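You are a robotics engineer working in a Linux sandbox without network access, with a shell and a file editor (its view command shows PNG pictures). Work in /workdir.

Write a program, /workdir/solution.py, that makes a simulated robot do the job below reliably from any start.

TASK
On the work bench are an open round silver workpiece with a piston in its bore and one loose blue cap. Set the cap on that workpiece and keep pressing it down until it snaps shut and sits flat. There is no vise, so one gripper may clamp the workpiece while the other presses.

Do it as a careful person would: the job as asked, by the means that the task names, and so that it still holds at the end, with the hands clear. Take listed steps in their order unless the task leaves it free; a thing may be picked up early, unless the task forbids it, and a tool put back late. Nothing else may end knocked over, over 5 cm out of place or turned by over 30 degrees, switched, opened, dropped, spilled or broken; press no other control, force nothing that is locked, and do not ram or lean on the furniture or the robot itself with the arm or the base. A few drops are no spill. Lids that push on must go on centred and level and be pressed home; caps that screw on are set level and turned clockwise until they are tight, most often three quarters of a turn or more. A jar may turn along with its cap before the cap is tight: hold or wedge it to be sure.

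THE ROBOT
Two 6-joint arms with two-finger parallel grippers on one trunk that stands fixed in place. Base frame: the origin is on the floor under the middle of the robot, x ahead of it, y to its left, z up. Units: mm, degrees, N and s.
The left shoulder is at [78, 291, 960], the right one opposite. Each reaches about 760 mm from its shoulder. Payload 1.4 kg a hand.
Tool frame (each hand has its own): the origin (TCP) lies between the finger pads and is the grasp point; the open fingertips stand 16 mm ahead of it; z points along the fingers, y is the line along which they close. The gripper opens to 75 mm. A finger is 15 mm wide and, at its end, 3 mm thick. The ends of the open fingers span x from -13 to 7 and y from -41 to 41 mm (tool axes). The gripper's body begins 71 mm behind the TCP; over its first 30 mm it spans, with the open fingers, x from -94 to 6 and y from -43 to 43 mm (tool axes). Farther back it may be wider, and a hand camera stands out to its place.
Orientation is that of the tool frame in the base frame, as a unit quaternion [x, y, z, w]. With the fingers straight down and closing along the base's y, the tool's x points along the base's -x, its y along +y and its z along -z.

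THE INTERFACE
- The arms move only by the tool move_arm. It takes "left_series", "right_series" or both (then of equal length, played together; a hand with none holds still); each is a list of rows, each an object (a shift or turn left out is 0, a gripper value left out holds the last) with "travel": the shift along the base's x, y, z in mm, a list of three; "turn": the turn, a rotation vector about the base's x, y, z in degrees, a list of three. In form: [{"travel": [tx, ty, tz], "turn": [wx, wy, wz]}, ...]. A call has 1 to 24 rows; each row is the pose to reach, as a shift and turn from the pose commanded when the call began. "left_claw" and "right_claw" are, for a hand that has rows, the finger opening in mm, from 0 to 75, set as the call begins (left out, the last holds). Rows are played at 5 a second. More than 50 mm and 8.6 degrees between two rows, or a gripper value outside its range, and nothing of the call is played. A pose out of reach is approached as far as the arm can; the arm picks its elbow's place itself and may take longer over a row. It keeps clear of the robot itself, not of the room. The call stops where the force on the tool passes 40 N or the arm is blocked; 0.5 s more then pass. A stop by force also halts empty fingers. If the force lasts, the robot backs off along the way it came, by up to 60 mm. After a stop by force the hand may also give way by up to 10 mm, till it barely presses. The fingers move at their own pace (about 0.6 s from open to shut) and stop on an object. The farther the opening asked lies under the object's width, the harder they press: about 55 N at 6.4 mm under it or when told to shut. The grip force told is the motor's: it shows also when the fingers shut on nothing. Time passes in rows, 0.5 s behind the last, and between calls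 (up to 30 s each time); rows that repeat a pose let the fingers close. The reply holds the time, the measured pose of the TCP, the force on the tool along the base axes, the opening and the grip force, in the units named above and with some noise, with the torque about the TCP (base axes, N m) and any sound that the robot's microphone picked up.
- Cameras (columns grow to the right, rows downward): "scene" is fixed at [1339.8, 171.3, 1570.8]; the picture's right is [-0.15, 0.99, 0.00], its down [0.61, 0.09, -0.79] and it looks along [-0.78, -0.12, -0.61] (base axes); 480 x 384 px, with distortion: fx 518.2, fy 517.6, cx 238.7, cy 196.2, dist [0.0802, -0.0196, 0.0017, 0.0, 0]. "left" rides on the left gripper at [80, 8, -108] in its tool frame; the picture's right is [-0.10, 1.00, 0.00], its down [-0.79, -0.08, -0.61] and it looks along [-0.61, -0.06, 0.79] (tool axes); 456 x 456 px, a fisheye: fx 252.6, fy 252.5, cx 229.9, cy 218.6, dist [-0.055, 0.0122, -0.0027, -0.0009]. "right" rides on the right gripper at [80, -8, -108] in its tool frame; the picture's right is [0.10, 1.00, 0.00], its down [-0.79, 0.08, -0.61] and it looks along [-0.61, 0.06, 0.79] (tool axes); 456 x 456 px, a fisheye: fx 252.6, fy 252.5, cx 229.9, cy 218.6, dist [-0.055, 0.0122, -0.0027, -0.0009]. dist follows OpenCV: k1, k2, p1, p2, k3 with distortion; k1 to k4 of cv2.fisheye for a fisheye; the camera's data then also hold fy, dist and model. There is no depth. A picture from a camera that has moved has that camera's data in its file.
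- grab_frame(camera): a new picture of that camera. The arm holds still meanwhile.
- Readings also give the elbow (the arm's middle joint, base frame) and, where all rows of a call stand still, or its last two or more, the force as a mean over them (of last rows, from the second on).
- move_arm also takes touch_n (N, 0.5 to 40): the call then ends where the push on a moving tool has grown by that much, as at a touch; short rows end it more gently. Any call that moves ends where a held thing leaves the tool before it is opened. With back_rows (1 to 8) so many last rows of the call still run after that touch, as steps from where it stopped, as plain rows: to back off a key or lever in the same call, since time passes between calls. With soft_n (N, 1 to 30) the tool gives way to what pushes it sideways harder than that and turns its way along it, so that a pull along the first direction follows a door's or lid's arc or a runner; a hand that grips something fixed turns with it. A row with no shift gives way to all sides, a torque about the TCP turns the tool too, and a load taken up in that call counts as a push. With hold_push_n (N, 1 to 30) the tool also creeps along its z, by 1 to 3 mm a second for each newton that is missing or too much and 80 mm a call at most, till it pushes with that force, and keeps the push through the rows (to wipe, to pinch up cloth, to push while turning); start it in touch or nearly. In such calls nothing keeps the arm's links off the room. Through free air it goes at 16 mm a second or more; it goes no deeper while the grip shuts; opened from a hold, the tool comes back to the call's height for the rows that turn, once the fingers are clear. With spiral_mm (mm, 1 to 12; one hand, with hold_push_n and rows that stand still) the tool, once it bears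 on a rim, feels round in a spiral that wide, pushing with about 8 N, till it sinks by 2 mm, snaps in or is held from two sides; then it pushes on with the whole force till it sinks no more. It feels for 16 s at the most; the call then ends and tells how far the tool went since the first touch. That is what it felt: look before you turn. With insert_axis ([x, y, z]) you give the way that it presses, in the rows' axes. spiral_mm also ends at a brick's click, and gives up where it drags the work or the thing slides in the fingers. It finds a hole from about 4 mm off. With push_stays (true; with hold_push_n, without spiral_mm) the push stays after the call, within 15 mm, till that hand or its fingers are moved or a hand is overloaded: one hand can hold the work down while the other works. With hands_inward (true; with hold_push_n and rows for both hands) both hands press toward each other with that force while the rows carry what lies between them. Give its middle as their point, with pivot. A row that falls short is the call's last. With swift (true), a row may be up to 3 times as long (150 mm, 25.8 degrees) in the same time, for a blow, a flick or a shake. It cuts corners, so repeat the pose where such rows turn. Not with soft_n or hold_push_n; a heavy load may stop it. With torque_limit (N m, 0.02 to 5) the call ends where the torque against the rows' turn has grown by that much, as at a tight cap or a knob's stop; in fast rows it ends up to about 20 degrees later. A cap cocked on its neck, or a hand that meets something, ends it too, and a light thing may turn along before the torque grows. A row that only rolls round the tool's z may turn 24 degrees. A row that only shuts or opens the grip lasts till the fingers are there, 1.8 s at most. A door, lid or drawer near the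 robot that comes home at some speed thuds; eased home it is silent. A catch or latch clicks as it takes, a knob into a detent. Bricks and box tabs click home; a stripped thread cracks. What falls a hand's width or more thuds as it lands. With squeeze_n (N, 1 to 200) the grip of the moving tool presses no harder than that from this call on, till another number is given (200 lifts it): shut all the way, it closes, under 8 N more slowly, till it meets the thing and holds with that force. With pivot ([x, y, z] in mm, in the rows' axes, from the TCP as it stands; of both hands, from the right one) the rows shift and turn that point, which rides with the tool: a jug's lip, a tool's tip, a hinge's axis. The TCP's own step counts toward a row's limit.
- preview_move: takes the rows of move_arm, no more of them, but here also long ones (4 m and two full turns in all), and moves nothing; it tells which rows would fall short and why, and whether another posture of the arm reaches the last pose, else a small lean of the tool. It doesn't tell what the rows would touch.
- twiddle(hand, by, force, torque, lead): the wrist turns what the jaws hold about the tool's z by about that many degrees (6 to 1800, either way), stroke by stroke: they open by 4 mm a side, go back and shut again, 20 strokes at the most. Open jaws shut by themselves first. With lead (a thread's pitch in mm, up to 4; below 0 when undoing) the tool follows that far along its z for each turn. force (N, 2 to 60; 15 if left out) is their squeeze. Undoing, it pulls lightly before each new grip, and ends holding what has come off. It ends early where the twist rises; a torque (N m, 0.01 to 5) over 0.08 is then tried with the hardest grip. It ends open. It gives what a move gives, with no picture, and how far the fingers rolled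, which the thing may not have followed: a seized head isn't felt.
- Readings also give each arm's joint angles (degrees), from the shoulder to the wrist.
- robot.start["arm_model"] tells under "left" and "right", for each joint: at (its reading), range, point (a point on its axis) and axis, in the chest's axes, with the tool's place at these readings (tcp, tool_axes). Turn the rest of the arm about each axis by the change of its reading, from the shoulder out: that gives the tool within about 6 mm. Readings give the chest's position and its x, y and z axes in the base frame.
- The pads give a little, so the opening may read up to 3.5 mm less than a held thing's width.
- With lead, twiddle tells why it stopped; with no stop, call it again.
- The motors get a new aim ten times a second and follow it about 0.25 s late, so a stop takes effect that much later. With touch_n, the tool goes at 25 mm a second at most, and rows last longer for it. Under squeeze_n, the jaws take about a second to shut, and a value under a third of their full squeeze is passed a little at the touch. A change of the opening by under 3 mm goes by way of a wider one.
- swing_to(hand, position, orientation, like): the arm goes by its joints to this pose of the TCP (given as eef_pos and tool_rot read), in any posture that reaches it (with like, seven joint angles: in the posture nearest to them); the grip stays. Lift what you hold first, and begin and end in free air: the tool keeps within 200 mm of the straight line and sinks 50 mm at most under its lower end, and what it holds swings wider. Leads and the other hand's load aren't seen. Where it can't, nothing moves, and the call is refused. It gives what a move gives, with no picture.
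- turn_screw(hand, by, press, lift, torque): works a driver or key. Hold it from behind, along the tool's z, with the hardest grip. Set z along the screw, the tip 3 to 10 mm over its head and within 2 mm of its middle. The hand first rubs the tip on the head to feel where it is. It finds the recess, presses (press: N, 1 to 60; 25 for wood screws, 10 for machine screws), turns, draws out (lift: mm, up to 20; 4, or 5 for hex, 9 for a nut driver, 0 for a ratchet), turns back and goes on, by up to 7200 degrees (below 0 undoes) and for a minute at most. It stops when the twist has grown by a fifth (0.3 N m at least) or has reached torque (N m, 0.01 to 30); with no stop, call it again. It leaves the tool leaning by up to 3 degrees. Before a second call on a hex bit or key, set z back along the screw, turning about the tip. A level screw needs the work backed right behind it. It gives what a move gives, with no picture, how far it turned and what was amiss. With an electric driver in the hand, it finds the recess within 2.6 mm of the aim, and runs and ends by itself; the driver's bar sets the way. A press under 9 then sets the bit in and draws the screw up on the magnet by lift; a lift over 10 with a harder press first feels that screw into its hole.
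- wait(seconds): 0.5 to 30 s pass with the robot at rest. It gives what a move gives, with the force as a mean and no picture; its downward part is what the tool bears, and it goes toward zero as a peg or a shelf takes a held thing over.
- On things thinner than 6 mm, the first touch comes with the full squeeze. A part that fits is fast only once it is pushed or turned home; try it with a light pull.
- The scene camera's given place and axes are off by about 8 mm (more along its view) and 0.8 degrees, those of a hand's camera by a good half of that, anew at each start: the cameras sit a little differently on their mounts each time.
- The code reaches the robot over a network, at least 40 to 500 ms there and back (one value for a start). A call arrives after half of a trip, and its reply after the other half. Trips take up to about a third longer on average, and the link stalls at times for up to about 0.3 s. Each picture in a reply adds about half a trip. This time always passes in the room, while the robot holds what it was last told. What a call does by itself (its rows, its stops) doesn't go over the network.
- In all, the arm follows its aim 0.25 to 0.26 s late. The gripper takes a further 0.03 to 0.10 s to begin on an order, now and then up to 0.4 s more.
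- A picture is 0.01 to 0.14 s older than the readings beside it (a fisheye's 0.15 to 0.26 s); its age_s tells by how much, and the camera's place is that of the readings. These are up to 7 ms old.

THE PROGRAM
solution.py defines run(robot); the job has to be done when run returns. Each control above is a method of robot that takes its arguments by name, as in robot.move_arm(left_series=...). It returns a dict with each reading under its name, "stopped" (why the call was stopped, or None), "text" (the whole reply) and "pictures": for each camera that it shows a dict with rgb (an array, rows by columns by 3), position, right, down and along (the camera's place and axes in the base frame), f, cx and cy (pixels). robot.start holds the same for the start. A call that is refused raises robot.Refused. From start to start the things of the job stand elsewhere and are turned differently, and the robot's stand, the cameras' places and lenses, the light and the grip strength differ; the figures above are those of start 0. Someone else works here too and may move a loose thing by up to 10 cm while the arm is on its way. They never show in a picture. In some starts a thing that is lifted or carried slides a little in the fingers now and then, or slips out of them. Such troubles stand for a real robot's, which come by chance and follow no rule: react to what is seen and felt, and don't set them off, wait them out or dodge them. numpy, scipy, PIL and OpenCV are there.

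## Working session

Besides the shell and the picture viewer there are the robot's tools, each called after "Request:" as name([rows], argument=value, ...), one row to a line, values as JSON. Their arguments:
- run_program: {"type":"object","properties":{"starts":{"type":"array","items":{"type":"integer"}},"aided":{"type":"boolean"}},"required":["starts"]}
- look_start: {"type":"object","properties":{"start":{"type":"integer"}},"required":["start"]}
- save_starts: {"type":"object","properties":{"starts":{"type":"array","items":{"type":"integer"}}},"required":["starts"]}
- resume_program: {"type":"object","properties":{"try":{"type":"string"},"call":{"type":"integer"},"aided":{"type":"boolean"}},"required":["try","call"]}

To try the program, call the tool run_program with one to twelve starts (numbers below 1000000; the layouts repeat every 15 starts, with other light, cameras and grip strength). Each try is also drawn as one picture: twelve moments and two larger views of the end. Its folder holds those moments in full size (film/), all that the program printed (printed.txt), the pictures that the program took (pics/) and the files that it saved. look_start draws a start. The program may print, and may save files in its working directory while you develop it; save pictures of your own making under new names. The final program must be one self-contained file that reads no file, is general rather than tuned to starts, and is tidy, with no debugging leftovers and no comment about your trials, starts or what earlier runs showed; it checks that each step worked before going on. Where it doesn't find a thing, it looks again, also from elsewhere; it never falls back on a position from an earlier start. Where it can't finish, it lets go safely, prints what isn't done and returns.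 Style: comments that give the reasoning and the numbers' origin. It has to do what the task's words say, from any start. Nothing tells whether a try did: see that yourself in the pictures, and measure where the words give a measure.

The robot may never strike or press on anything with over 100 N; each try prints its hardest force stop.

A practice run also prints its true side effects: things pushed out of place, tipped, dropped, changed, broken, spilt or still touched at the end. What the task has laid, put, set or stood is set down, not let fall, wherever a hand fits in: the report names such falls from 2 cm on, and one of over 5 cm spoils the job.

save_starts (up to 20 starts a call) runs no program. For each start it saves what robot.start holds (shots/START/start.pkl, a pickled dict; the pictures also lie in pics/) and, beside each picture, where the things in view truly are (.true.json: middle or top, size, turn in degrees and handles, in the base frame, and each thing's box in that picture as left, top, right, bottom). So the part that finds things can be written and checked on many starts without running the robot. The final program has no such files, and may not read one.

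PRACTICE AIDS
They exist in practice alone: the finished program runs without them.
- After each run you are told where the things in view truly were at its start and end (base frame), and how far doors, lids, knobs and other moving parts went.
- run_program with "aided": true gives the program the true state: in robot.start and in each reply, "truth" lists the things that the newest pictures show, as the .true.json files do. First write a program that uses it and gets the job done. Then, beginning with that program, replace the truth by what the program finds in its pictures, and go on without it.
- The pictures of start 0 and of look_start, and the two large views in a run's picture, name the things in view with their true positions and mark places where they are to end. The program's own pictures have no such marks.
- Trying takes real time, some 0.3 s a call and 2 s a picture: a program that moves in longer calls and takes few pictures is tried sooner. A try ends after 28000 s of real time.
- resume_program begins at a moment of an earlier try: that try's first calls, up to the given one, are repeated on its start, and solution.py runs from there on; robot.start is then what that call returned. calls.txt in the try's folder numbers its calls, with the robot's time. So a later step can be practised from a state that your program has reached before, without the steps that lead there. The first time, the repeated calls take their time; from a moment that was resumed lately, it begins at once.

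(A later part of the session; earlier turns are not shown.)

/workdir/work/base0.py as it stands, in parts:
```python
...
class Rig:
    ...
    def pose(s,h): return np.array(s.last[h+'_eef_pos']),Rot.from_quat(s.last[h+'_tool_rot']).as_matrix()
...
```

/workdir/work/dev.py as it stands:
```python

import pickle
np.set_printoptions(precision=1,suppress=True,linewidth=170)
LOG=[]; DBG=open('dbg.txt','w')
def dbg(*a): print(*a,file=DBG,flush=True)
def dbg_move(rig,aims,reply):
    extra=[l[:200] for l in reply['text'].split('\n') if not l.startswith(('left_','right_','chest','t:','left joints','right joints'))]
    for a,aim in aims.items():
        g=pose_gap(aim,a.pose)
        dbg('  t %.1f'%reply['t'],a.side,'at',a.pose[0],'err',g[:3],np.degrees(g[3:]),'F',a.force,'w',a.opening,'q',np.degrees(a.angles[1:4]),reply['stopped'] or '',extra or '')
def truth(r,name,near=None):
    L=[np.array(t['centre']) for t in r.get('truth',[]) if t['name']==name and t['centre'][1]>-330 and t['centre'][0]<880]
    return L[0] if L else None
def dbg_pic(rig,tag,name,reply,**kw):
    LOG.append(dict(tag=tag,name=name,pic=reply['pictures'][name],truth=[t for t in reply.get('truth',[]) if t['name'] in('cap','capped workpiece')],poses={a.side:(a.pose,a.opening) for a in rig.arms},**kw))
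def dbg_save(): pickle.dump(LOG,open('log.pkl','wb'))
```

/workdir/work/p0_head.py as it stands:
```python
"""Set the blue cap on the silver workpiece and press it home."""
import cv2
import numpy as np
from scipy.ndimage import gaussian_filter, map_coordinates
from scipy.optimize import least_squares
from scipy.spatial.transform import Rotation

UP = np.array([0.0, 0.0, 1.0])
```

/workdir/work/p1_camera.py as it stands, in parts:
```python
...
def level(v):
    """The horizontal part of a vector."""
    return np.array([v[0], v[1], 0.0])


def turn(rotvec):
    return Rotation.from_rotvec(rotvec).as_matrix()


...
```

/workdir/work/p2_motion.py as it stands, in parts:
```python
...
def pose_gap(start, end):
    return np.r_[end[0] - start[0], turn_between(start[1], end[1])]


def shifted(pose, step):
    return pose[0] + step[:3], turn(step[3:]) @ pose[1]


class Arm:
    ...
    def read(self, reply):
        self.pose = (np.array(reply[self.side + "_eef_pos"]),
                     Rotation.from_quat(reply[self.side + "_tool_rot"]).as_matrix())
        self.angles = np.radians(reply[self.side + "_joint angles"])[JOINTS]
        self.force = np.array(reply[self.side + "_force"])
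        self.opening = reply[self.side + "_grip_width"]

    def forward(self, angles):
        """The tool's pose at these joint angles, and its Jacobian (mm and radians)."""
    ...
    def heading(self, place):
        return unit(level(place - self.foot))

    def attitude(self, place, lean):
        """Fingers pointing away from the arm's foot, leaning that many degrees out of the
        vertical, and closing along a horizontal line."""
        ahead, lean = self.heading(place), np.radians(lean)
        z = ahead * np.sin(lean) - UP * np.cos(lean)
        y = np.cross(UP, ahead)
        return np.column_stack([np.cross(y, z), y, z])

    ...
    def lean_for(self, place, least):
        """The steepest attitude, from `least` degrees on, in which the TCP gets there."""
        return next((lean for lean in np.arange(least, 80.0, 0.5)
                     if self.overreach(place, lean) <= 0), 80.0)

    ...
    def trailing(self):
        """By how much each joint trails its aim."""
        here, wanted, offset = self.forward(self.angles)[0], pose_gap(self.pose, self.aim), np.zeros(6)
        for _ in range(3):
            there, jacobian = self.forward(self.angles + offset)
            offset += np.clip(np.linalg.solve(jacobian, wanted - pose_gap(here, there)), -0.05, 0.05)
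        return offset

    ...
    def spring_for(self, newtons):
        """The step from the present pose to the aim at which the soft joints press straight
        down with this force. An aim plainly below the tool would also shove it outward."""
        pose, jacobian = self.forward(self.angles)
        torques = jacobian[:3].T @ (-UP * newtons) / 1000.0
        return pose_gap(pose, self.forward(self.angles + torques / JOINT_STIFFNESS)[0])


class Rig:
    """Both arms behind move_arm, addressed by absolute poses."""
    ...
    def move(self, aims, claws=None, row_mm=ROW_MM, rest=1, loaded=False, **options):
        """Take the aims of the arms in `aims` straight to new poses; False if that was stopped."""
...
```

```bash
cd /workdir && cat > work/t8.py <<'E'
import pickle,numpy as np,collections
np.set_printoptions(precision=2,suppress=True,linewidth=170)
O=[]
for s in (16,18):
    O+=[(s,)+o for o in pickle.load(open(f'runs/011_start{s}/log.pkl','rb'))]
G=collections.defaultdict(list)
for o in O: G[(o[2],o[3],o[5])].append(o[7])
for k in sorted(G):
    a=np.array(G[k]); print(k,len(a),'rms',np.sqrt((a**2).mean(0)),'mean',a.mean(0),'max',abs(a).max(0))
print()
for o in O:
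    if o[2]==1 and o[3]==3 and o[0]==16: print(o[1][0],o[4],o[5],o[6],o[7],'dq',o[8],'tr',o[9][[0,1,3]],o[10][[0,1,3]])
E
python3 work/t8.py
```

```text
(0.75, 3, 0) 28 rms [2.11 0.71 7.3 ] mean [-0.02 -0.07 -1.45] max [ 6.41  1.57 28.8 ]
(0.75, 3, 1) 27 rms [1.53 1.24 3.88] mean [-0.53  0.4  -1.35] max [ 3.13  2.66 10.4 ]
(0.75, 3, 2) 26 rms [1.86 0.95 5.82] mean [ 0.46 -0.09  0.22] max [ 4.18  1.74 14.  ]
(1, 3, 0) 28 rms [1.68 1.23 3.32] mean [-0.09  0.24 -1.71] max [4.86 2.35 8.3 ]
(1, 3, 1) 28 rms [1.89 1.39 3.49] mean [-0.56 -0.46 -1.48] max [ 4.08  2.07 10.  ]
(1, 3, 2) 28 rms [1.74 1.52 4.05] mean [-0.04  0.2   0.01] max [4.07 2.75 8.2 ]
(1, 6, 0) 28 rms [1.44 1.12 3.21] mean [ 0.04 -0.08 -1.26] max [2.81 1.94 6.8 ]
(1, 6, 1) 28 rms [1.69 1.42 3.67] mean [-0.24  0.05 -0.23] max [3.63 2.44 9.5 ]
(1, 6, 2) 27 rms [2.23 1.42 5.17] mean [-0.37 -0.04 -1.82] max [ 5.83  2.41 13.6 ]
(1.2, 3, 0) 28 rms [2.02 1.35 6.13] mean [ 0.35 -0.02 -1.86] max [ 5.72  2.55 20.2 ]
(1.2, 3, 1) 28 rms [2.33 1.8  4.92] mean [-0.32  0.24  0.72] max [ 4.91  3.26 11.6 ]
(1.2, 3, 2) 28 rms [2.6  1.68 7.26] mean [-0.81 -0.23 -3.09] max [ 5.19  2.78 13.7 ]

r -10 0 [  0.95   2.04 -10.  ] [ 1.45  1.71 -1.2 ] dq [ 0.4  1.2  0.3 -1.3 -0.2 -0.1] tr [-0.16 -1.14 -0.87] [ 0.13  0.78 -0.13]
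r -10 1 [-1.45 -1.71  1.2 ] [-0.95 -2.04  3.  ] dq [-0.4 -0.2 -0.9  1.4  0.  -0.2] tr [ 0.13  0.78 -0.13] [-0.07 -0.49  0.01]
r -10 2 [ 0.95  2.04 -3.  ] [-0.2   1.45 -5.4 ] dq [ 0.4 -0.1  2.1 -2.   0.1  0.1] tr [-0.07 -0.49  0.01] [0.07 1.21 1.15]
r -6 0 [-0.72  2.77 -6.  ] [ 1.5   0.71 -2.9 ] dq [ 0.3  1.   0.  -0.6  0.  -0.1] tr [0.07 1.21 1.15] [0.17 0.61 0.  ]
r -6 1 [-1.5  -0.71  2.9 ] [-2.78 -1.77 -3.3 ] dq [-0.2 -0.3  0.3  1.  -0.1  0. ] tr [0.17 0.61 0.  ] [-0.03 -0.87  0.06]
r -6 2 [2.78 1.77 3.3 ] [2.53 0.58 6.1 ] dq [ 0.2 -0.4 -0.7 -0.6  0.1  0. ] tr [-0.03 -0.87  0.06] [ 0.17 -0.63 -0.4 ]
r -4 0 [-1.02  0.03 -4.  ] [-4.86  0.29 -8.3 ] dq [ 0.   0.2  1.7 -0.1 -0.1  0. ] tr [ 0.17 -0.63 -0.4 ] [0.15 0.85 0.54]
r -4 1 [ 4.86 -0.29  8.3 ] [ 1.93 -1.42  1.5 ] dq [-0.2 -0.2 -1.  -0.7  0.   0. ] tr [0.15 0.85 0.54] [ 0.01 -0.98 -0.31]
r -4 2 [-1.93  1.42 -1.5 ] [-1.57  0.79 -1.9 ] dq [ 0.3  0.4 -0.4  1.1  0.1  0.1] tr [ 0.01 -0.98 -0.31] [ 0.15  0.21 -0.63]
r 0 0 [ 1.31 -1.08  0.  ] [ 0.66 -1.87 -3.6 ] dq [-0.3  0.7 -0.6 -0.2 -0.1  0. ] tr [ 0.15  0.21 -0.63] [-0.05  0.39 -0.3 ]
r 0 1 [-0.66  1.87  3.6 ] [-2.92  0.92 -3.4 ] dq [ 0.2 -0.5  0.8  0.4  0.1  0. ] tr [-0.05  0.39 -0.3 ] [ 0.14 -0.88  0.01]
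r 0 2 [ 2.92 -0.92  3.4 ] [ 0.18 -1.22 -1.  ] dq [-0.1 -0.1 -0.2 -0.7  0.   0. ] tr [ 0.14 -0.88  0.01] [-0.12 -1.25 -0.75]
r 0 0 [-0.72 -2.26  0.  ] [-2.25  0.72  1.5 ] dq [-0.2 -0.6  0.6  0.5  0.1  0. ] tr [-0.12 -1.25 -0.75] [-0.32 -0.14  0.93]
r 0 1 [ 2.25 -0.72 -1.5 ] [ 1.   -0.59 -3.5 ] dq [-0.1  0.1  1.3 -2.1  0.   0. ] tr [-0.32 -0.14  0.93] [-0.29  0.72  0.5 ]
r 0 2 [-1.    0.59  3.5 ] [0.29 2.02 3.6 ] dq [ 0.2 -0.1 -1.4  1.5  0.   0. ] tr [-0.29  0.72  0.5 ] [ 0.06 -0.99 -0.43]
r -3 0 [ 1.24 -0.34 -3.  ] [-0.64 -1.78 -6.1 ] dq [-0.2  0.2  1.7 -1.8 -0.1  0. ] tr [ 0.06 -0.99 -0.43] [0.02 0.85 0.67]
r -3 1 [0.64 1.78 6.1 ] [-0.81  0.81  1.5 ] dq [ 0.3  0.  -1.7  1.7  0.   0.1] tr [0.02 0.85 0.67] [ 0.17 -1.21 -0.57]
r -3 2 [ 0.81 -0.81 -1.5 ] [ 0.25 -1.74 -2.6 ] dq [-0.3  0.2  0.5 -0.9  0.  -0.1] tr [ 0.17 -1.21 -0.57] [-0.1   0.77  0.01]
r 0 0 [-0.2   1.66  0.  ] [-2.23  1.26 -2.5 ] dq [0.3 0.  0.4 0.4 0.  0.1] tr [-0.1   0.77  0.01] [ 0.14  0.05 -0.1 ]
r 0 1 [ 2.23 -1.26  2.5 ] [ 1.36 -1.74  2.8 ] dq [-0.3 -0.1 -0.6 -0.4 -0.1  0. ] tr [ 0.14  0.05 -0.1 ] [-0.04 -0.88 -0.66]
r 0 2 [-1.36  1.74 -2.8 ] [-3.4   1.34 -4.3 ] dq [0.3 0.4 0.2 0.9 0.2 0. ] tr [-0.04 -0.88 -0.66] [ 0.07  0.56 -0.22]
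l -10 0 [  1.     2.33 -10.  ] [ 1.36  2.35 -0.8 ] dq [-0.3  1.4 -0.2 -1.3  0.3 -0.1] tr [ 0.23 -0.84 -1.53] [-0.13  0.49 -0.65]
l -10 1 [-1.36 -2.35  0.8 ] [-3.22 -1.59 -5.8 ] dq [ 0.3 -0.2  0.4  1.4 -0.2  0. ] tr [-0.13  0.49 -0.65] [ 0.14 -0.88 -0.35]
l -10 2 [3.22 1.59 5.8 ] [1.45 1.85 8.2 ] dq [-0.3 -0.7 -0.4 -1.1  0.   0. ] tr [ 0.14 -0.88 -0.35] [-0.08 -0.27 -0.15]
l -6 0 [ 1.81  0.55 -6.  ] [ 0.37  1.04 -3.2 ] dq [-0.1  0.8  0.7 -1.7  0.2  0. ] tr [-0.08 -0.27 -0.15] [-0.2   0.57  0.07]
l -6 1 [-0.37 -1.04  3.2 ] [-0.6  -2.01  0.  ] dq [ 0.3 -0.2 -0.3  0.8  0.   0.1] tr [-0.2   0.57  0.07] [ 0.09 -0.72  0.24]
l -6 2 [0.6  2.01 0.  ] [-0.14  0.96 -3.3 ] dq [-0.3  0.1  0.4 -0.8 -0.1 -0.1] tr [ 0.09 -0.72  0.24] [-0.16  0.57 -0.23]
l -4 0 [-0.16 -2.71 -4.  ] [ 1.82 -0.73  2.9 ] dq [ 0.3  0.7 -0.9  0.1  0.2  0.1] tr [-0.16  0.57 -0.23] [ 0.12  0.49 -0.55]
l -4 1 [-1.82  0.73 -2.9 ] [ -3.41   1.96 -10.  ] dq [-0.2  0.5  0.4  1.2 -0.1 -0.1] tr [ 0.12  0.49 -0.55] [-0.04  0.36 -0.18]
l -4 2 [ 3.41 -1.96 10.  ] [ 1.02 -2.54  3.7 ] dq [ 0.4 -1.1  0.7 -1.7  0.1  0. ] tr [-0.04  0.36 -0.18] [-0.03 -0.38  0.25]
l 0 0 [0.28 1.29 0.  ] [0.89 1.21 0.9 ] dq [-0.2  0.   0.1 -0.5  0.   0. ] tr [-0.03 -0.38  0.25] [-0.1   0.76  0.34]
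l 0 1 [-0.89 -1.21 -0.9 ] [-0.87 -1.42 -3.1 ] dq [0.2 0.  0.4 0.1 0.  0. ] tr [-0.1   0.76  0.34] [ 0.13 -0.03  0.66]
l 0 2 [0.87 1.42 3.1 ] [2.38 1.79 7.4 ] dq [-0.3 -0.2 -0.9 -0.2  0.   0. ] tr [ 0.13 -0.03  0.66] [-0.12 -0.85 -0.66]
l 0 0 [ 1.96 -0.41  0.  ] [-0.46 -2.34 -4.9 ] dq [ 0.3  0.2  0.8 -1.5  0.   0. ] tr [-0.12 -0.85 -0.66] [ 0.02  0.69 -0.05]
l 0 1 [0.46 2.34 4.9 ] [1.22 0.79 1.8 ] dq [-0.3 -0.1 -0.6  0.1 -0.1  0. ] tr [ 0.02  0.69 -0.05] [-0.18 -1.06 -0.01]
l 0 2 [-1.22 -0.79 -1.8 ] [-3.73 -2.75 -7.7 ] dq [ 0.3  0.   0.8  1.1  0.1 -0.1] tr [-0.18 -1.06 -0.01] [ 0.    0.06 -0.31]
l -3 0 [-1.58  0.13 -3.  ] [-2.2   0.75 -5.5 ] dq [-0.1  0.3  0.3  0.9  0.   0. ] tr [ 0.    0.06 -0.31] [ 0.02  0.55 -0.13]
l -3 1 [ 2.2  -0.75  5.5 ] [ 1.33 -1.41  0.6 ] dq [ 0.2  0.1 -0.8 -0.4  0.   0.1] tr [ 0.02  0.55 -0.13] [ 0.1  -1.05 -0.19]
l -3 2 [-1.33  1.41 -0.6 ] [-0.99  1.76  2.4 ] dq [-0.3 -0.6  0.3  0.7 -0.1 -0.1] tr [ 0.1  -1.05 -0.19] [-0.06 -0.51  0.31]
l 0 0 [0.59 2.71 0.  ] [ 1.02  0.05 -2.5 ] dq [-0.1  0.3  0.2 -0.9  0.2  0. ] tr [-0.06 -0.51  0.31] [-0.3   0.41  0.02]
l 0 1 [-1.02 -0.05  2.5 ] [-0.87 -0.03 -0.2 ] dq [-0.1 -0.1 -0.5  1.2 -0.1  0. ] tr [-0.3   0.41  0.02] [-0.05 -0.99 -0.42]
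l 0 2 [0.87 0.03 0.2 ] [-1.02  0.34 -2.3 ] dq [ 0.  -0.3  1.  -0.8 -0.1  0. ] tr [-0.05 -0.99 -0.42] [-0.07  1.09  0.02]
```

```bash
cd /workdir && cat > work/x1.py <<'E'
def run(robot):
    g=Rig(robot); R,L=g.arms; rng=np.random.default_rng(1); out=[]
    for arm,P in ((R,np.array([620,-60,880.])),(L,np.array([715,40,880.]))):
      lean=arm.lean_for(P+UP*10,35)+1; att=arm.attitude(P,lean); h=arm.heading(P); B=np.array([h,np.cross(UP,h),UP])
      g.move({arm:(P+UP*45-h*15,att)})
      for k,(lead,row) in enumerate((((-10,10,35),5),((-10,10,35),10),((-20,12,45),7),((0,10,35),5))):
        bias=np.zeros(3)
        for n in range(3):
            goal=P+np.r_[rng.uniform(-3,3,3)]
            for it in range(3):
                aim=goal+bias
                g.move({arm:(aim+np.array(lead)@B,att)},row_mm=20,rest=1)
                g.move({arm:(aim,att)},row_mm=row,rest=1)
                miss=arm.pose[0]-goal; bias=bias-miss
                out.append((arm.side,k,n,it,B@miss,B@bias))
            p0=arm.pose[0]
            g.move({arm:(aim-UP*12,att)},row_mm=3,rest=1)
            out.append((arm.side,k,n,9,B@(arm.pose[0]-p0+UP*12),B@bias))
      g.move({arm:(P+UP*60-arm.heading(P)*200+arm.outward*100,att)})
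    pickle.dump(out,open('log.pkl','wb'))
E
cat work/p0_head.py work/p1_camera.py work/p2_motion.py work/dev.py work/x1.py > solution.py
```

```text
(no output)
```

Request:
run_program(starts=[16,18], aided=true)

```text
start 16: the program ran to its end; ended at 301 s after 172 calls; force stops 0; side effects: none; picture: runs/012_start16/film.png
truly, at the start (base frame, mm): capped workpiece middle [700.0, 78.0, 797.0], turned -90.0 degrees; cap middle [710.0, -80.0, 791.0], turned -90.0 degrees
truly, at the end (base frame, mm): capped workpiece middle [700.0, 78.0, 797.0], turned -90.0 degrees; fitted piston middle [700.0, 78.0, 800.0], turned -170.0 degrees; cap middle [710.0, -80.0, 791.0], turned -90.0 degrees; nut middle [938.0, 170.0, 803.0], turned -65.0 degrees; nut middle [943.0, 206.0, 803.0], turned -90.0 degrees; sponge middle [920.0, 48.0, 801.0]; steel parts dish middle [955.0, 178.0, 806.0], turned -90.0 degrees

start 18: the program ran to its end; ended at 301 s after 172 calls; force stops 0; side effects: none; picture: runs/012_start18/film.png
truly, at the start (base frame, mm): capped workpiece middle [573.0, 50.0, 797.0], turned -90.0 degrees; fitted piston middle [573.0, 50.0, 800.0], turned -170.0 degrees; cap middle [610.0, -80.0, 791.0], turned -90.0 degrees
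truly, at the end (base frame, mm): capped workpiece middle [573.0, 50.0, 797.0], turned -90.0 degrees; fitted piston middle [573.0, 50.0, 800.0], turned -170.0 degrees; cap middle [610.0, -80.0, 791.0], turned -90.0 degrees; steel parts dish middle [828.0, 150.0, 806.0], turned -90.0 degrees; sponge middle [793.0, 20.0, 801.0]; hex key middle [810.0, -160.0, 787.0], turned -70.0 degrees; piston middle [812.0, -278.0, 798.0], turned -90.0 degrees; piston middle [809.0, -370.0, 798.0], turned -90.0 degrees; piston middle [826.0, -314.0, 798.0], turned -90.0 degrees; piston tray middle [845.0, -330.0, 793.0], turned -90.0 degrees
```

```bash
cd /workdir && cat > work/t8.py <<'E'
import pickle,numpy as np,collections
np.set_printoptions(precision=2,suppress=True,linewidth=170)
O=[]
for s in (16,18):
    O+=[(s,)+o for o in pickle.load(open(f'runs/012_start{s}/log.pkl','rb'))]
G=collections.defaultdict(list)
for o in O:
    if o[3] or o[4]: G[(o[2],o[4])].append(o[5])
for k in sorted(G):
    a=np.array(G[k]); print(k,len(a),'rms',np.sqrt((a**2).mean(0)),'mean',a.mean(0),'max',abs(a).max(0))
for o in O:
    if o[3]==0 and o[4]==0: print(o)
E
python3 work/t8.py
```

```text
(0, 0) 8 rms [1.28 0.78 2.01] mean [ 0.42  0.28 -0.25] max [2.85 1.36 3.54]
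(0, 1) 12 rms [1.26 0.62 2.43] mean [-0.17 -0.04  0.31] max [2.19 1.15 4.46]
(0, 2) 12 rms [0.9  0.71 2.1 ] mean [ 0.06 -0.07 -0.16] max [1.91 1.18 5.04]
(0, 9) 12 rms [2.14 0.62 4.38] mean [ 1.56 -0.47  2.06] max [3.9  1.21 8.5 ]
(1, 0) 8 rms [1.19 0.66 2.53] mean [0.14 0.32 0.85] max [2.07 1.25 4.48]
(1, 1) 12 rms [1.23 0.92 2.18] mean [-0.02 -0.6   0.46] max [2.68 2.03 5.38]
(1, 2) 12 rms [1.   0.84 2.51] mean [-0.04  0.27 -0.95] max [2.11 1.79 6.12]
(1, 9) 12 rms [2.08 0.66 4.93] mean [ 1.76 -0.56  3.34] max [3.49 1.18 9.3 ]
(2, 0) 8 rms [0.99 0.68 1.27] mean [ 0.41 -0.19  0.68] max [1.48 1.15 1.77]
(2, 1) 12 rms [0.78 0.42 1.  ] mean [-0.01  0.1  -0.29] max [1.68 0.82 1.83]
(2, 2) 12 rms [0.78 0.51 1.38] mean [-0.28  0.06 -0.2 ] max [1.67 1.34 2.45]
(2, 9) 12 rms [2.58 0.51 5.13] mean [ 2.4  -0.39  4.29] max [3.95 0.88 9.3 ]
(3, 0) 8 rms [1.11 1.02 4.95] mean [-0.94 -0.73 -3.54] max [2.15 1.56 8.6 ]
(3, 1) 12 rms [0.97 1.03 2.86] mean [-0.05 -0.51 -0.74] max [1.54 2.69 8.2 ]
(3, 2) 12 rms [0.87 0.64 6.89] mean [-0.1   0.26  1.95] max [ 1.36  1.02 22.2 ]
(3, 9) 12 rms [0.8  0.71 2.74] mean [ 0.07 -0.58  1.06] max [1.86 1.23 6.  ]
(16, 'right', 0, 0, 0, array([0.45, 1.98, 8.74]), array([-0.45, -1.98, -8.74]))
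(16, 'right', 1, 0, 0, array([0.47, 3.04, 8.47]), array([-0.47, -3.04, -8.47]))
(16, 'right', 2, 0, 0, array([-2.78,  2.2 ,  3.8 ]), array([ 2.78, -2.2 , -3.8 ]))
(16, 'right', 3, 0, 0, array([-1.55,  2.88, -7.72]), array([ 1.55, -2.88,  7.72]))
(16, 'left', 0, 0, 0, array([-2.59,  1.26,  5.14]), array([ 2.59, -1.26, -5.14]))
(16, 'left', 1, 0, 0, array([-1.05,  1.67,  4.18]), array([ 1.05, -1.67, -4.18]))
(16, 'left', 2, 0, 0, array([1.29, 0.42, 8.17]), array([-1.29, -0.42, -8.17]))
(16, 'left', 3, 0, 0, array([-0.4 ,  1.76, -5.59]), array([ 0.4 , -1.76,  5.59]))
(18, 'right', 0, 0, 0, array([-0.16,  2.35,  8.34]), array([ 0.16, -2.35, -8.34]))
(18, 'right', 1, 0, 0, array([-0.91,  2.11,  7.67]), array([ 0.91, -2.11, -7.67]))
(18, 'right', 2, 0, 0, array([-3.3 ,  2.75,  2.5 ]), array([ 3.3 , -2.75, -2.5 ]))
(18, 'right', 3, 0, 0, array([-2.34,  2.57, -8.52]), array([ 2.34, -2.57,  8.52]))
(18, 'left', 0, 0, 0, array([-1.14,  0.87,  5.24]), array([ 1.14, -0.87, -5.24]))
(18, 'left', 1, 0, 0, array([-2.7 ,  2.3 ,  1.48]), array([ 2.7 , -2.3 , -1.48]))
(18, 'left', 2, 0, 0, array([-1.31,  1.  ,  4.37]), array([ 1.31, -1.  , -4.37]))
(18, 'left', 3, 0, 0, array([1.63, 1.81, 5.71]), array([-1.63, -1.81, -5.71]))
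```

```bash
cd /workdir && ls runs/007_start3 runs/008_start3 && tail -n 12 runs/007_start3/calls.txt | cut -c1-200 && cat runs/008_start3/printed.txt | cut -c1-220 | head -30; ls runs/008_start3/*.py 2>/dev/null; grep -n "" runs/007_start3/calls.txt | sed -n 26,36p | cut -c1-250
```

```text
runs/007_start3:
calls.txt
film
film.png
log.pkl
pics
printed.txt
solution.py

runs/008_start3:
calls.txt
film
film.png
log.pkl
pics
printed.txt
solution.py
55 66.5 s move_arm
56 66.9 s grab_frame
57 68.6 s move_arm
58 69.1 s grab_frame
59 70.9 s move_arm
60 71.4 s grab_frame
61 73.1 s move_arm
62 73.6 s grab_frame
63 75.4 s move_arm
64 75.8 s grab_frame
65 76.5 s grab_frame
66 77.1 s grab_frame
560 [17.3, 18.6, 22.6]
600 [26.6, 27.9, 30.5]
42.5 {'stopped': None, 'text': 'every row is in reach', 'every row is in reach': '', 'pictures': {}}
21.25 {'stopped': None, 'text': "right hand would fall short: row 1 (row 1: the arm can't take that pose from this posture; short by 108.0 mm and 9.0 degrees; no clear posture reaches the last pose from here; it does wit
31.875 {'stopped': None, 'text': 'right hand would fall short: row 1 (row 1: the arm is stretched; short by 36.0 mm and 3.0 degrees; no clear posture reaches the last pose from here; it does with the tool turned by [6.0,
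640 [35.9, 37.2, 39.8]
680 [46.5, 47.8, 50.5]
700 [53.1, 53.1, 54.5]
720 [58.4, 59.8, 61.1]
740 [66.4, 66.4, 67.7]
760 [78.4, 75.7, 75.7]
t 69.4 right cmd [ 720. -190.  900.] err [-2.2  2.6  3.2] rerr [0.1 0.3 0.1] F [0.1, 1.4, 0.9] w 74.9 0.2 q [9.6, 51.3, 0.0, 73.5, -12.6, 89.5, 0.0] None
t 71.0 right cmd [ 720. -190.  850.] err [1.9 2.8 9.8] rerr [ 0.3 -0.7  0.3] F [0.9, 0.4, 2.0] w 74.9 0.1 q [9.5, 56.5, 0.0, 75.0, -20.3, 89.3, 0.0] None
t 72.3 right cmd [ 720. -190.  845.] err [1.2 2.7 9.2] rerr [ 0.3 -0.6  0.1] F [1.3, 0.5, 1.1] w 74.9 0.0 q [9.5, 57.0, 0.0, 75.4, -21.1, 89.3, 0.0] None
   tcp [721.2, -187.3, 854.2] cam [ 594.6 -216.4  818.6]
t 74.3 right cmd [ 720. -190.  840.] err [ 1.4  2.5 10.2] rerr [ 0.3 -0.6  0.1] F [0.0, 0.4, 1.7] w 74.9 0.1 q [9.5, 57.6, 0.0, 75.4, -21.7, 89.3, -0.1] None
   tcp [721.4, -187.5, 850.2] cam [ 594.9 -216.6  814.5]
t 76.4 right cmd [ 720. -190.  835.] err [0.8 2.5 8.4] rerr [ 0.3 -0.4  0.1] F [0.0, -0.3, 1.2] w 74.9 0.0 q [9.5, 58.3, 0.0, 75.5, -22.3, 89.3, 0.0] None
   tcp [720.8, -187.5, 843.4] cam [ 594.3 -216.6  808.2]
t 78.4 right cmd [ 720. -190.  830.] err [1.1 2.5 9.2] rerr [ 0.3 -0.5  0.1] F [-0.7, 0.5, 2.5] w 74.9 0.1 q [9.5, 58.9, 0.0, 75.6, -23.1, 89.3, -0.1] None
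   tcp [721.1, -187.5, 839.2] cam [ 594.8 -216.3  803.9]
t 80.5 right cmd [ 720. -190.  825.] err [ 1.3  2.5 10. ] rerr [ 0.3 -0.5  0.1] F [-1.9, 0.8, 4.4] w 74.9 0.0 q [9.5, 59.4, 0.0, 75.6, -23.6, 89.3, -0.1] None
   tcp [721.3, -187.5, 835.0] cam [ 594.7 -216.9  799.8]
t 82.5 right cmd [ 720. -190.  820.] err [ 1.3  2.5 14.8] rerr [ 0.3 -0.5  0.1] F [-4.1, -0.4, 4.7] w 74.9 0.0 q [9.5, 59.4, 0.0, 75.6, -23.6, 89.3, -0.1] None
   tcp [721.3, -187.5, 834.8] cam [ 594.7 -216.9  799.5]
t 84.5 right cmd [ 720. -190.  815.] err [ 1.8  2.5 20.5] rerr [ 0.3 -0.9  0.1] F [-5.1, 0.2, 5.7] w 74.9 0.1 q [9.5, 59.5, 0.0, 75.6, -24.1, 89.3, -0.1] None
   tcp [721.8, -187.5, 835.5] cam [ 595.8 -216.6  799.2]
t 86.6 right cmd [ 720. -190.  810.] err [ 1.9  2.4 25.1] rerr [ 0.3 -0.9  0.1] F [-7.2, -1.5, 8.5] w 74.9 0.1 q [9.5, 59.6, 0.0, 75.6, -24.1, 89.3, -0.1] None
   tcp [721.9, -187.6, 835.1] cam [ 595.8 -216.7  798.9]
t 88.6 right cmd [ 720. -190.  805.] err [ 2.1  2.3 29.7] rerr [ 0.3 -0.9  0.1] F [-11.2, -1.1, 10.7] w 74.9 0.1 q [9.5, 59.6, 0.0, 75.5, -24.1, 89.3, -0.1] None
runs/008_start3/solution.py
26:26 34.8 s move_arm
27:27 36.6 s move_arm
28:28 37.0 s grab_frame
29:29 38.6 s move_arm
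30:30 39.0 s grab_frame
31:31 40.6 s move_arm
32:32 41.0 s grab_frame
33:33 42.6 s move_arm
34:34 43.0 s grab_frame
35:35 43.7 s grab_frame
36:36 44.4 s grab_frame
```

```bash
cd /workdir && sed -n '/^def run/,$p' runs/007_start3/solution.py | cut -c1-240; cat runs/007_start3/printed.txt | cut -c1-200 | head -50; grep -n "arm_model" runs/007_start3/solution.py
```

```text
def run(robot):
    g=Rig(robot)
    wp=np.array([573,50,797.])
    R=Rot.from_euler('z',4,degrees=True).as_matrix()@g.cmd['right'][1]
    g.go({'left':(np.array([520,170,860.]),ori(-50,45))})
    g.go({'right':(np.array([575,52,860.]),R)})
    for z in (845,835,830):
        r=g.grab('right'); tr(r); e=wp-truth(r,'cap')
        g.go({'right':(np.r_[g.cmd['right'][0][:2]+e[:2],z],R)})
    for c in ('scene','left','right'): r=g.grab(c)
    tr(r)
    for k in range(14):
        r=g.go({'right':(g.cmd['right'][0]+[0,0,-4 if k<5 else -10],R)},hold=2)
        print([l for l in r['text'].split('\n') if not l.startswith(('left','right','chest','t:'))], r['right_eef_pos'], r['right_wrist_torque'])
        r=g.grab('right'); tr(r)
    for c in ('scene','left'): r=g.grab(c)
    g.save()
t 34.8 left cmd [520. 170. 860.] err [ 0.3  0.8 -3.2] rerr [0.2 0.7 0.1] F [3.9, -0.2, -0.4] w 75.1 0.1 q [8.9, 29.1, 0.0, 104.4, 10.2, 62.5, -31.6] None
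t 36.6 right cmd [575.  52. 860.] err [-1.  -1.3  9.3] rerr [ 0.2 -0.4  0.8] F [-8.5, -5.4, -2.2] w 39.0 25.4 q [34.3, 63.2, 0.0, 39.2, 39.3, 89.8, 0.0] None
   TRUE [('capped w', [573.0, 50.0, 797.0], 0, [785.0, 810.0]), ('cap', [571.0, 48.0, 858.0], 0, [851.0, 864.0])]
t 38.6 right cmd [577.  54. 845.] err [-0.7 -1.4 12. ] rerr [ 0.3 -0.4  0.7] F [-3.1, -2.3, 0.5] w 39.0 25.3 q [34.3, 64.6, 0.0, 39.3, 37.8, 89.9, 0.0] None
   TRUE [('capped w', [573.0, 50.0, 797.0], 0, [785.0, 810.0]), ('cap', [573.0, 50.0, 845.0], 0, [839.0, 852.0])]
t 40.6 right cmd [577.  54. 835.] err [ 0.1 -0.6 13.4] rerr [ 0.4 -0.6  0.8] F [-0.1, -0.3, 0.3] w 39.0 25.0 q [34.3, 64.8, 0.0, 41.0, 35.6, 89.9, 0.1] None
   TRUE [('capped w', [573.0, 50.0, 797.0], 0, [785.0, 810.0]), ('cap', [574.0, 50.0, 837.0], 0, [830.0, 843.0])]
t 42.6 right cmd [576.  54. 830.] err [ 0.1 -1.  12.1] rerr [ 0.3 -0.5  0.7] F [0.8, 1.6, 1.9] w 39.0 24.7 q [34.3, 64.8, 0.0, 42.4, 34.5, 89.9, 0.1] None
   TRUE [('capped w', [573.0, 50.0, 797.0], 0, [785.0, 810.0]), ('cap', [573.0, 50.0, 830.0], 0, [824.0, 837.0])]
t 46.1 right cmd [576.  54. 826.] err [-0.2 -1.2 12. ] rerr [ 0.3 -0.4  0.7] F [-2.2, -1.4, 1.2] w 39.0 24.9 q [34.3, 64.8, 0.0, 43.2, 33.7, 89.9, 0.1] None
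[] [575.8, 52.8, 838.0] [-0.02, 0.03, 0.03]
   TRUE [('capped w', [573.0, 50.0, 797.0], 0, [785.0, 810.0]), ('cap', [573.0, 50.0, 827.0], 0, [820.0, 833.0])]
t 48.4 right cmd [576.  54. 822.] err [-0.3 -1.  12.8] rerr [ 0.3 -0.5  0.7] F [-1.2, -2.0, 1.7] w 39.0 24.9 q [34.4, 64.8, 0.0, 43.9, 32.9, 89.9, 0.1] None
[] [575.7, 53.0, 834.8] [-0.05, 0.03, 0.05]
   TRUE [('capped w', [573.0, 50.0, 797.0], 0, [785.0, 810.0]), ('cap', [573.0, 50.0, 823.0], 0, [816.0, 830.0])]
t 50.6 right cmd [576.  54. 818.] err [-0.2 -0.7 13.2] rerr [ 0.3 -0.6  0.7] F [-1.2, -1.5, 1.0] w 39.0 25.0 q [34.4, 64.9, 0.0, 44.5, 32.1, 89.9, 0.1] None
[] [575.8, 53.3, 831.2] [-0.02, 0.08, 0.07]
   TRUE [('capped w', [573.0, 50.0, 797.0], 0, [785.0, 810.0]), ('cap', [573.0, 50.0, 820.0], 0, [813.0, 826.0])]
t 52.8 right cmd [576.  54. 814.] err [ 0.5 -0.3 15.1] rerr [ 0.5 -0.7  0.7] F [1.1, -0.7, 1.5] w 39.0 24.9 q [34.4, 65.0, 0.0, 45.0, 31.3, 89.9, 0.1] None
[] [576.5, 53.7, 829.1] [-0.01, 0.06, 0.1]
   TRUE [('capped w', [573.0, 50.0, 797.0], 0, [785.0, 810.0]), ('cap', [574.0, 51.0, 818.0], 0, [811.0, 824.0])]
t 55.0 right cmd [576.  54. 810.] err [ 0.9  0.2 16.1] rerr [ 0.5 -0.8  0.9] F [-0.4, -0.6, 2.1] w 39.0 24.7 q [34.4, 65.4, 0.0, 45.0, 30.9, 89.9, 0.1] None
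[] [576.9, 54.2, 826.1] [-0.02, 0.03, 0.09]
   TRUE [('capped w', [574.0, 51.0, 797.0], 0, [785.0, 810.0]), ('cap', [574.0, 51.0, 815.0], 0, [808.0, 821.0])]
t 57.2 right cmd [576.  54. 800.] err [ 5.1  3.1 25.8] rerr [ 1.3 -2.   0.8] F [1.4, 0.7, 2.8] w 39.0 24.6 q [34.4, 65.4, 0.0, 45.6, 28.8, 90.0, 0.1] None
[] [581.1, 57.1, 825.8] [-0.08, 0.15, 0.03]
   TRUE [('capped w', [578.0, 54.0, 797.0], 0, [785.0, 810.0]), ('cap', [578.0, 54.0, 815.0], 1, [808.0, 822.0])]
t 59.5 right cmd [576.  54. 790.] err [ 9.   6.  35.6] rerr [ 2.  -3.2  0.7] F [-0.4, -1.2, 5.8] w 39.0 24.8 q [34.4, 65.5, 0.0, 46.3, 26.6, 90.0, 0.1] None
[] [585.0, 60.0, 825.6] [-0.1, 0.13, 0.03]
   TRUE [('capped w', [583.0, 57.0, 797.0], 0, [785.0, 810.0]), ('cap', [583.0, 57.0, 815.0], 3, [807.0, 823.0])]
t 61.9 right cmd [576.  54. 780.] err [14.   9.3 45. ] rerr [ 2.9 -4.5  0.7] F [-0.6, -0.9, 6.0] w 39.0 25.6 q [34.4, 65.9, 0.0, 46.5, 24.5, 90.0, 0.1] None
[] [590.0, 63.3, 825.0] [-0.11, 0.14, 0.04]
   TRUE [('capped w', [588.0, 61.0, 797.0], 0, [785.0, 810.0]), ('cap', [588.0, 61.0, 815.0], 3, [807.0, 822.0])]
t 64.2 right cmd [576.  54. 770.] err [19.  12.7 54.7] rerr [ 3.9 -6.   0.7] F [-0.5, -0.2, 6.9] w 39.0 25.6 q [34.4, 66.0, 0.0, 47.2, 21.9, 90.0, 0.1] None
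[] [595.0, 66.7, 824.7] [-0.07, 0.13, 0.06]
   TRUE [('capped w', [593.0, 64.0, 797.0], 0, [785.0, 810.0]), ('cap', [593.0, 64.0, 815.0], 1, [808.0, 822.0])]
t 66.5 right cmd [576.  54. 760.] err [23.7 15.8 64. ] rerr [ 4.7 -7.2  0.8] F [-3.9, -3.3, 8.4] w 39.0 25.1 q [34.4, 66.5, 0.0, 47.2, 19.9, 90.0, 0.2] None
[] [599.7, 69.8, 824.0] [-0.09, 0.12, 0.03]
   TRUE [('capped w', [597.0, 67.0, 797.0], 0, [785.0, 810.0]), ('cap', [598.0, 68.0, 814.0], 1, [808.0, 821.0])]
t 68.6 right cmd [576.  54. 750.] err [28.3 19.2 73.4] rerr [ 5.7 -8.4  0.7] F [-3.2, -2.8, 8.9] w 39.0 25.2 q [34.4, 67.0, 0.0, 47.3, 17.7, 90.0, 0.2] None
[] [604.3, 73.2, 823.4] [-0.08, 0.12, 0.03]
   TRUE [('capped w', [603.0, 71.0, 797.0], 0, [785.0, 810.0]), ('cap', [603.0, 71.0, 814.0], 1, [807.0, 821.0])]
t 70.9 right cmd [576.  54. 740.] err [34.  23.3 82. ] rerr [  6.6 -10.    0.7] F [-4.3, -2.7, 9.5] w 39.0 24.8 q [34.5, 67.7, 0.0, 47.3, 15.1, 90.1, 0.2] None
['heard: snap'] [610.0, 77.3, 822.0] [-0.07, 0.09, 0.05]
   TRUE [('capped w', [609.0, 75.0, 797.0], 0, [785.0, 810.0]), ('cap', [609.0, 75.0, 813.0], 0, [807.0, 820.0])]
t 73.1 right cmd [576.  54. 730.] err [38.5 26.7 91.6] rerr [  7.4 -11.2   0.6] F [-4.7, -3.5, 11.0] w 39.0 25.2 q [34.5, 68.4, 0.0, 47.0, 13.3, 90.1, 0.2] None
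[] [614.5, 80.7, 821.6] [-0.09, 0.09, 0.04]
   TRUE [('capped w', [614.0, 78.0, 797.0], 0, [785.0, 810.0]), ('cap', [614.0, 78.0, 813.0], 0, [807.0, 820.0])]
t 75.4 right cmd [576.  54. 720.] err [ 44.2  30.  101. ] rerr [  8.4 -12.7   0.6] F [-5.7, -4.1, 11.7] w 39.0 24.9 q [34.4, 69.2, 0.0, 46.8, 10.9, 90.1, 0.2] None
[] [620.2, 84.0, 821.0] [-0.08, 0.1, 0.01]
```

```bash
cd /workdir && cat > work/x2.py <<'E'
def run(robot):
    S=dict(robot.start); S0=pickle.load(open('/workdir/shots/3/start.pkl','rb'))
    for k in ('arm_model','chest position','chest axes'): S.setdefault(k,S0[k])
    class Rb:
        start=S
        def __getattr__(s,n): return getattr(robot,n)
    g=Rig(Rb()); R,L=g.arms
    R.aim=(np.array([576,54,830.]),turn(np.radians([-.3,.5,-.7]))@R.pose[1]); att=R.aim[1]
    h=R.heading(R.pose[0]); B=np.array([h,np.cross(UP,h),UP])
    def T(tag):
        r=robot.grab_frame(camera='right'); c,w=truth(r,'cap'),truth(r,'capped workpiece')
        tilt=[t for t in r['truth'] if t['name']=='cap'][0]
        dbg('##',tag,'off',B@(c-w),'W',w,'capz',c[2],{k:v for k,v in tilt.items() if 'tilt' in k or 'lean' in k or 'tip' in k},'read',B@R.pose[0],'F',R.force); return c,w
    def rows(pts):
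        base=R.aim[0]
        r=robot.move_arm(right_series=[{'travel':(p-base).tolist()} for p in pts]); R.read(r); R.aim=(pts[-1],R.aim[1])
        dbg('   rows',r['stopped'],[l for l in r['text'].split('\n') if l.startswith('heard')])
    hov=R.aim[0].copy()
    for off in ((4,0),(0,4),(-4,0),(-3,-3),(6,0),(0,-6)):
        c,w=T('hover')
        hov=hov+level(w+np.r_[off,0]@B-c)
        g.move({R:(hov+UP*35,att)},row_mm=15); g.move({R:(hov,att)},row_mm=5)
        g.move({R:(hov-UP*16,att)},row_mm=3); T('down %s'%(off,))
        base=R.aim
        g.move({R:shifted(base,R.spring_for(2.5))},row_mm=5,loaded=True); T('pressed')
        c0=R.aim[0].copy()
        for rad in (4,7):
            t=np.linspace(0,2*np.pi,17)
            rows([c0+rad*np.array([np.cos(a),np.sin(a),0])@B for a in t]+[c0,c0]); T('circle %d'%rad)
        g.move({R:base},row_mm=8,loaded=True)
        g.move({R:(hov+UP*35,att)},row_mm=8,loaded=True); g.move({R:(hov,att)},row_mm=5)
E
cat work/p0_head.py work/p1_camera.py work/p2_motion.py work/dev.py work/x2.py > solution.py
```

```text
(no output)
```

Request:
resume_program(try="007_start3", call=33, aided=true)

```text
start 3: the program ran to its end; ended at 215 s after 84 calls; force stops 0; side effects: capped silver/cap is still touched; picture: runs/013_start3/film.png
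truly, at the start (base frame, mm): capped workpiece middle [573.0, 50.0, 797.0], turned -90.0 degrees; fitted piston middle [573.0, 50.0, 800.0], turned -170.0 degrees; cap middle [610.0, -80.0, 791.0], turned -90.0 degrees
truly, at the end (base frame, mm): capped workpiece middle [573.0, 45.0, 797.0], turned -89.0 degrees; cap middle [577.0, 44.0, 825.0], turned -78.0 degrees; fitted piston middle [573.0, 45.0, 800.0], turned -167.0 degrees; sponge middle [793.0, 20.0, 801.0]; steel parts dish middle [828.0, 150.0, 806.0], turned -90.0 degrees; hex key middle [810.0, -160.0, 787.0], turned -70.0 degrees; cross screwdriver middle [903.0, -90.0, 800.0], turned -86.0 degrees
```

```bash
cd /workdir && d=$(ls -d runs/013*) && grep -E "##|heard|stop" $d/dbg.txt | cut -c1-200; cat $d/printed.txt | tail
```

```text
## hover off [ 0.  0. 33.] W [573.  50. 797.] capz 830.0 {'tilt': 0} read [ 505.5 -281.4  842. ] F [1.  0.6 2.4]
## down (4, 0) off [ 5.   0.2 20. ] W [573.  50. 797.] capz 817.0 {'tilt': 0} read [ 510.2 -281.   828.3] F [ 1.5 -0.3  2.1]
## pressed off [ 7.2 -0.1 19. ] W [573.  50. 797.] capz 816.0 {'tilt': 1} read [ 512.  -280.9  827.3] F [-3.4 -3.   3. ]
## circle 4 off [10.   0.4 19. ] W [573.  50. 797.] capz 816.0 {'tilt': 1} read [ 514.1 -281.3  827.5] F [4.9 3.7 5.1]
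## circle 7 off [10.8 -0.1 19. ] W [573.  50. 797.] capz 816.0 {'tilt': 1} read [ 515.7 -281.5  827.4] F [6.5 3.5 4.6]
## hover off [ 3.6 -0.  28. ] W [573.  50. 797.] capz 825.0 {'tilt': 1} read [ 509.2 -281.2  836.8] F [3.3 2.1 1.6]
## down (0, 4) off [ 5.   3.8 19. ] W [573.  50. 797.] capz 816.0 {'tilt': 1} read [ 510.3 -277.6  828.1] F [4.5 4.3 2. ]
## pressed off [ 5.   3.8 19. ] W [573.  50. 797.] capz 816.0 {'tilt': 1} read [ 509.  -277.5  827. ] F [-7.9 -5.2  2.6]
## circle 4 off [ 5.6  4.6 19. ] W [573.  50. 797.] capz 816.0 {'tilt': 1} read [ 510.4 -277.3  827.2] F [5.2 4.5 3.9]
## circle 7 off [ 7.8  4.3 19. ] W [573.  50. 797.] capz 816.0 {'tilt': 1} read [ 512.3 -277.3  827.4] F [6.2 3.7 5.2]
## hover off [ 0.   3.6 28. ] W [573.  50. 797.] capz 825.0 {'tilt': 1} read [ 505.5 -277.3  837. ] F [2.2 0.9 1.1]
## down (-4, 0) off [-0.8  4.2 19. ] W [573.  50. 797.] capz 816.0 {'tilt': 0} read [ 504.1 -279.4  828.2] F [3.6 2.6 1.6]
## pressed off [ 0.   3.6 19. ] W [573.  50. 797.] capz 816.0 {'tilt': 1} read [ 504.9 -279.3  827.2] F [-5.3 -3.2  3.1]
## circle 4 off [ 1.4  3.9 19. ] W [573.  50. 797.] capz 816.0 {'tilt': 0} read [ 506.  -279.4  827.3] F [4.7 3.5 5.6]
## circle 7 off [ 0.   3.6 19. ] W [576.  52. 797.] capz 816.0 {'tilt': 1} read [ 507.9 -278.8  827.3] F [6.5 3.4 4.1]
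## hover off [-6.3  3.1 26. ] W [574.  51. 797.] capz 823.0 {'tilt': 1} read [ 500.7 -279.5  835.4] F [4.7 3.  0.6]
## down (-3, -3) off [-0.8  0.6 20. ] W [574.  51. 797.] capz 817.0 {'tilt': 0} read [ 505.7 -283.5  829.1] F [-0.7  0.9  1.5]
## pressed off [ 0.8 -0.6 18. ] W [573.  51. 797.] capz 815.0 {'tilt': 0} read [ 506.1 -284.   825.3] F [2.3 2.  3.8]
## circle 4 off [ 0.8 -0.6 18. ] W [575.  52. 797.] capz 815.0 {'tilt': 0} read [ 507.8 -284.1  825.5] F [4.7 4.5 4.2]
## circle 7 off [ 0.8 -0.6 18. ] W [579.  51. 797.] capz 815.0 {'tilt': 0} read [ 510.6 -285.8  825.5] F [6.  3.7 4.2]
## hover off [ 0.  0. 24.] W [573.  46. 797.] capz 821.0 {'tilt': 2} read [ 503.5 -286.   832.8] F [5.  3.4 0.1]
## down (6, 0) off [13.  -0.4 20. ] W [573.  46. 797.] capz 817.0 {'tilt': 0} read [ 516.1 -286.1  828.4] F [6.9 5.  1.3]
## pressed off [13.  -0.4 19. ] W [573.  46. 797.] capz 816.0 {'tilt': 0} read [ 515.4 -285.8  827.1] F [-5.6 -3.3  3.5]
## circle 4 off [13.  -0.4 19. ] W [573.  46. 797.] capz 816.0 {'tilt': 0} read [ 515.8 -286.   827.2] F [5.8 3.2 5.4]
## circle 7 off [15.2 -0.7 19. ] W [573.  46. 797.] capz 816.0 {'tilt': 0} read [ 517.3 -286.5  827.5] F [6.1 4.2 3.9]
## hover off [ 5.3 -1.2 23. ] W [573.  46. 797.] capz 820.0 {'tilt': 2} read [ 508.4 -286.2  832.4] F [5.4 2.8 0.7]
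## down (0, -6) off [ 6.1 -1.7 20. ] W [573.  46. 797.] capz 817.0 {'tilt': 1} read [ 509.  -288.9  828.1] F [1.9 1.8 1.7]
## pressed off [ 7.5 -1.5 19. ] W [573.  46. 797.] capz 816.0 {'tilt': 0} read [ 509.2 -288.8  827.1] F [-5.7 -1.9  3.1]
## circle 4 off [ 8.3 -2.  18. ] W [573.  46. 798.] capz 816.0 {'tilt': 0} read [ 510.5 -289.3  827.4] F [5.4 2.4 4.4]
## circle 7 off [ 9.9 -3.2 19. ] W [573.  45. 797.] capz 816.0 {'tilt': 0} read [ 512.1 -290.2  827.3] F [6.2 3.6 4.7]
```

```bash
cd /workdir && cat > work/x3.py <<'E'
def run(robot):
    g=Rig(robot); R,L=g.arms; out=[]
    def turned(arm,dq):
        q=arm.angles+arm.trailing()
        return shifted(arm.aim,pose_gap(arm.forward(q)[0],arm.forward(q+dq)[0]))
    for arm,P in ((R,np.array([620,-60,880.])),(L,np.array([715,40,880.]))):
      lean=arm.lean_for(P+UP*10,35)+1; att=arm.attitude(P,lean); h=arm.heading(P); B=np.array([h,np.cross(UP,h),UP])
      g.move({arm:(P+UP*45-h*15,att)}); g.move({arm:(P,att)},row_mm=8,rest=4)
      for j,step,n in ((3,.2,9),(4,.2,8),(0,.07,9),(1,.2,12)):
        for sg in ((-1,1) if j in(3,) else (1,-1)):
            p0=arm.pose[0]; q0=arm.angles.copy(); path=[]
            for k in range(n+(sg==(1 if j==3 else -1))*2):
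                dq=np.zeros(6); dq[j]=np.radians(step*sg)
                g.move({arm:turned(arm,dq)},rest=0)
                path.append(B@(arm.pose[0]-p0))
            path=np.array(path)
            dbg('##',arm.side,'J',j+1,sg*step,'dq',np.degrees(arm.angles-q0)); dbg('##   r',path[:,0]); dbg('##   l',path[:,1]); dbg('##   z',path[:,2])
      g.move({arm:(P+UP*60-arm.heading(P)*200+arm.outward*100,att)})
E
cat work/p0_head.py work/p1_camera.py work/p2_motion.py work/dev.py work/x3.py > solution.py
```

```text
(no output)
```

Request:
run_program(starts=[16], aided=true)

```text
start 16: the program ran to its end; ended at 153 s after 174 calls; force stops 0; side effects: none; picture: runs/014_start16/film.png
truly, at the start (base frame, mm): capped workpiece middle [700.0, 78.0, 797.0], turned -90.0 degrees; cap middle [710.0, -80.0, 791.0], turned -90.0 degrees
truly, at the end (base frame, mm): capped workpiece middle [700.0, 78.0, 797.0], turned -90.0 degrees; fitted piston middle [700.0, 78.0, 800.0], turned -170.0 degrees; cap middle [710.0, -80.0, 791.0], turned -90.0 degrees; nut middle [938.0, 170.0, 803.0], turned -65.0 degrees; nut middle [943.0, 206.0, 803.0], turned -90.0 degrees; sponge middle [920.0, 48.0, 801.0]; steel parts dish middle [955.0, 178.0, 806.0], turned -90.0 degrees
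```

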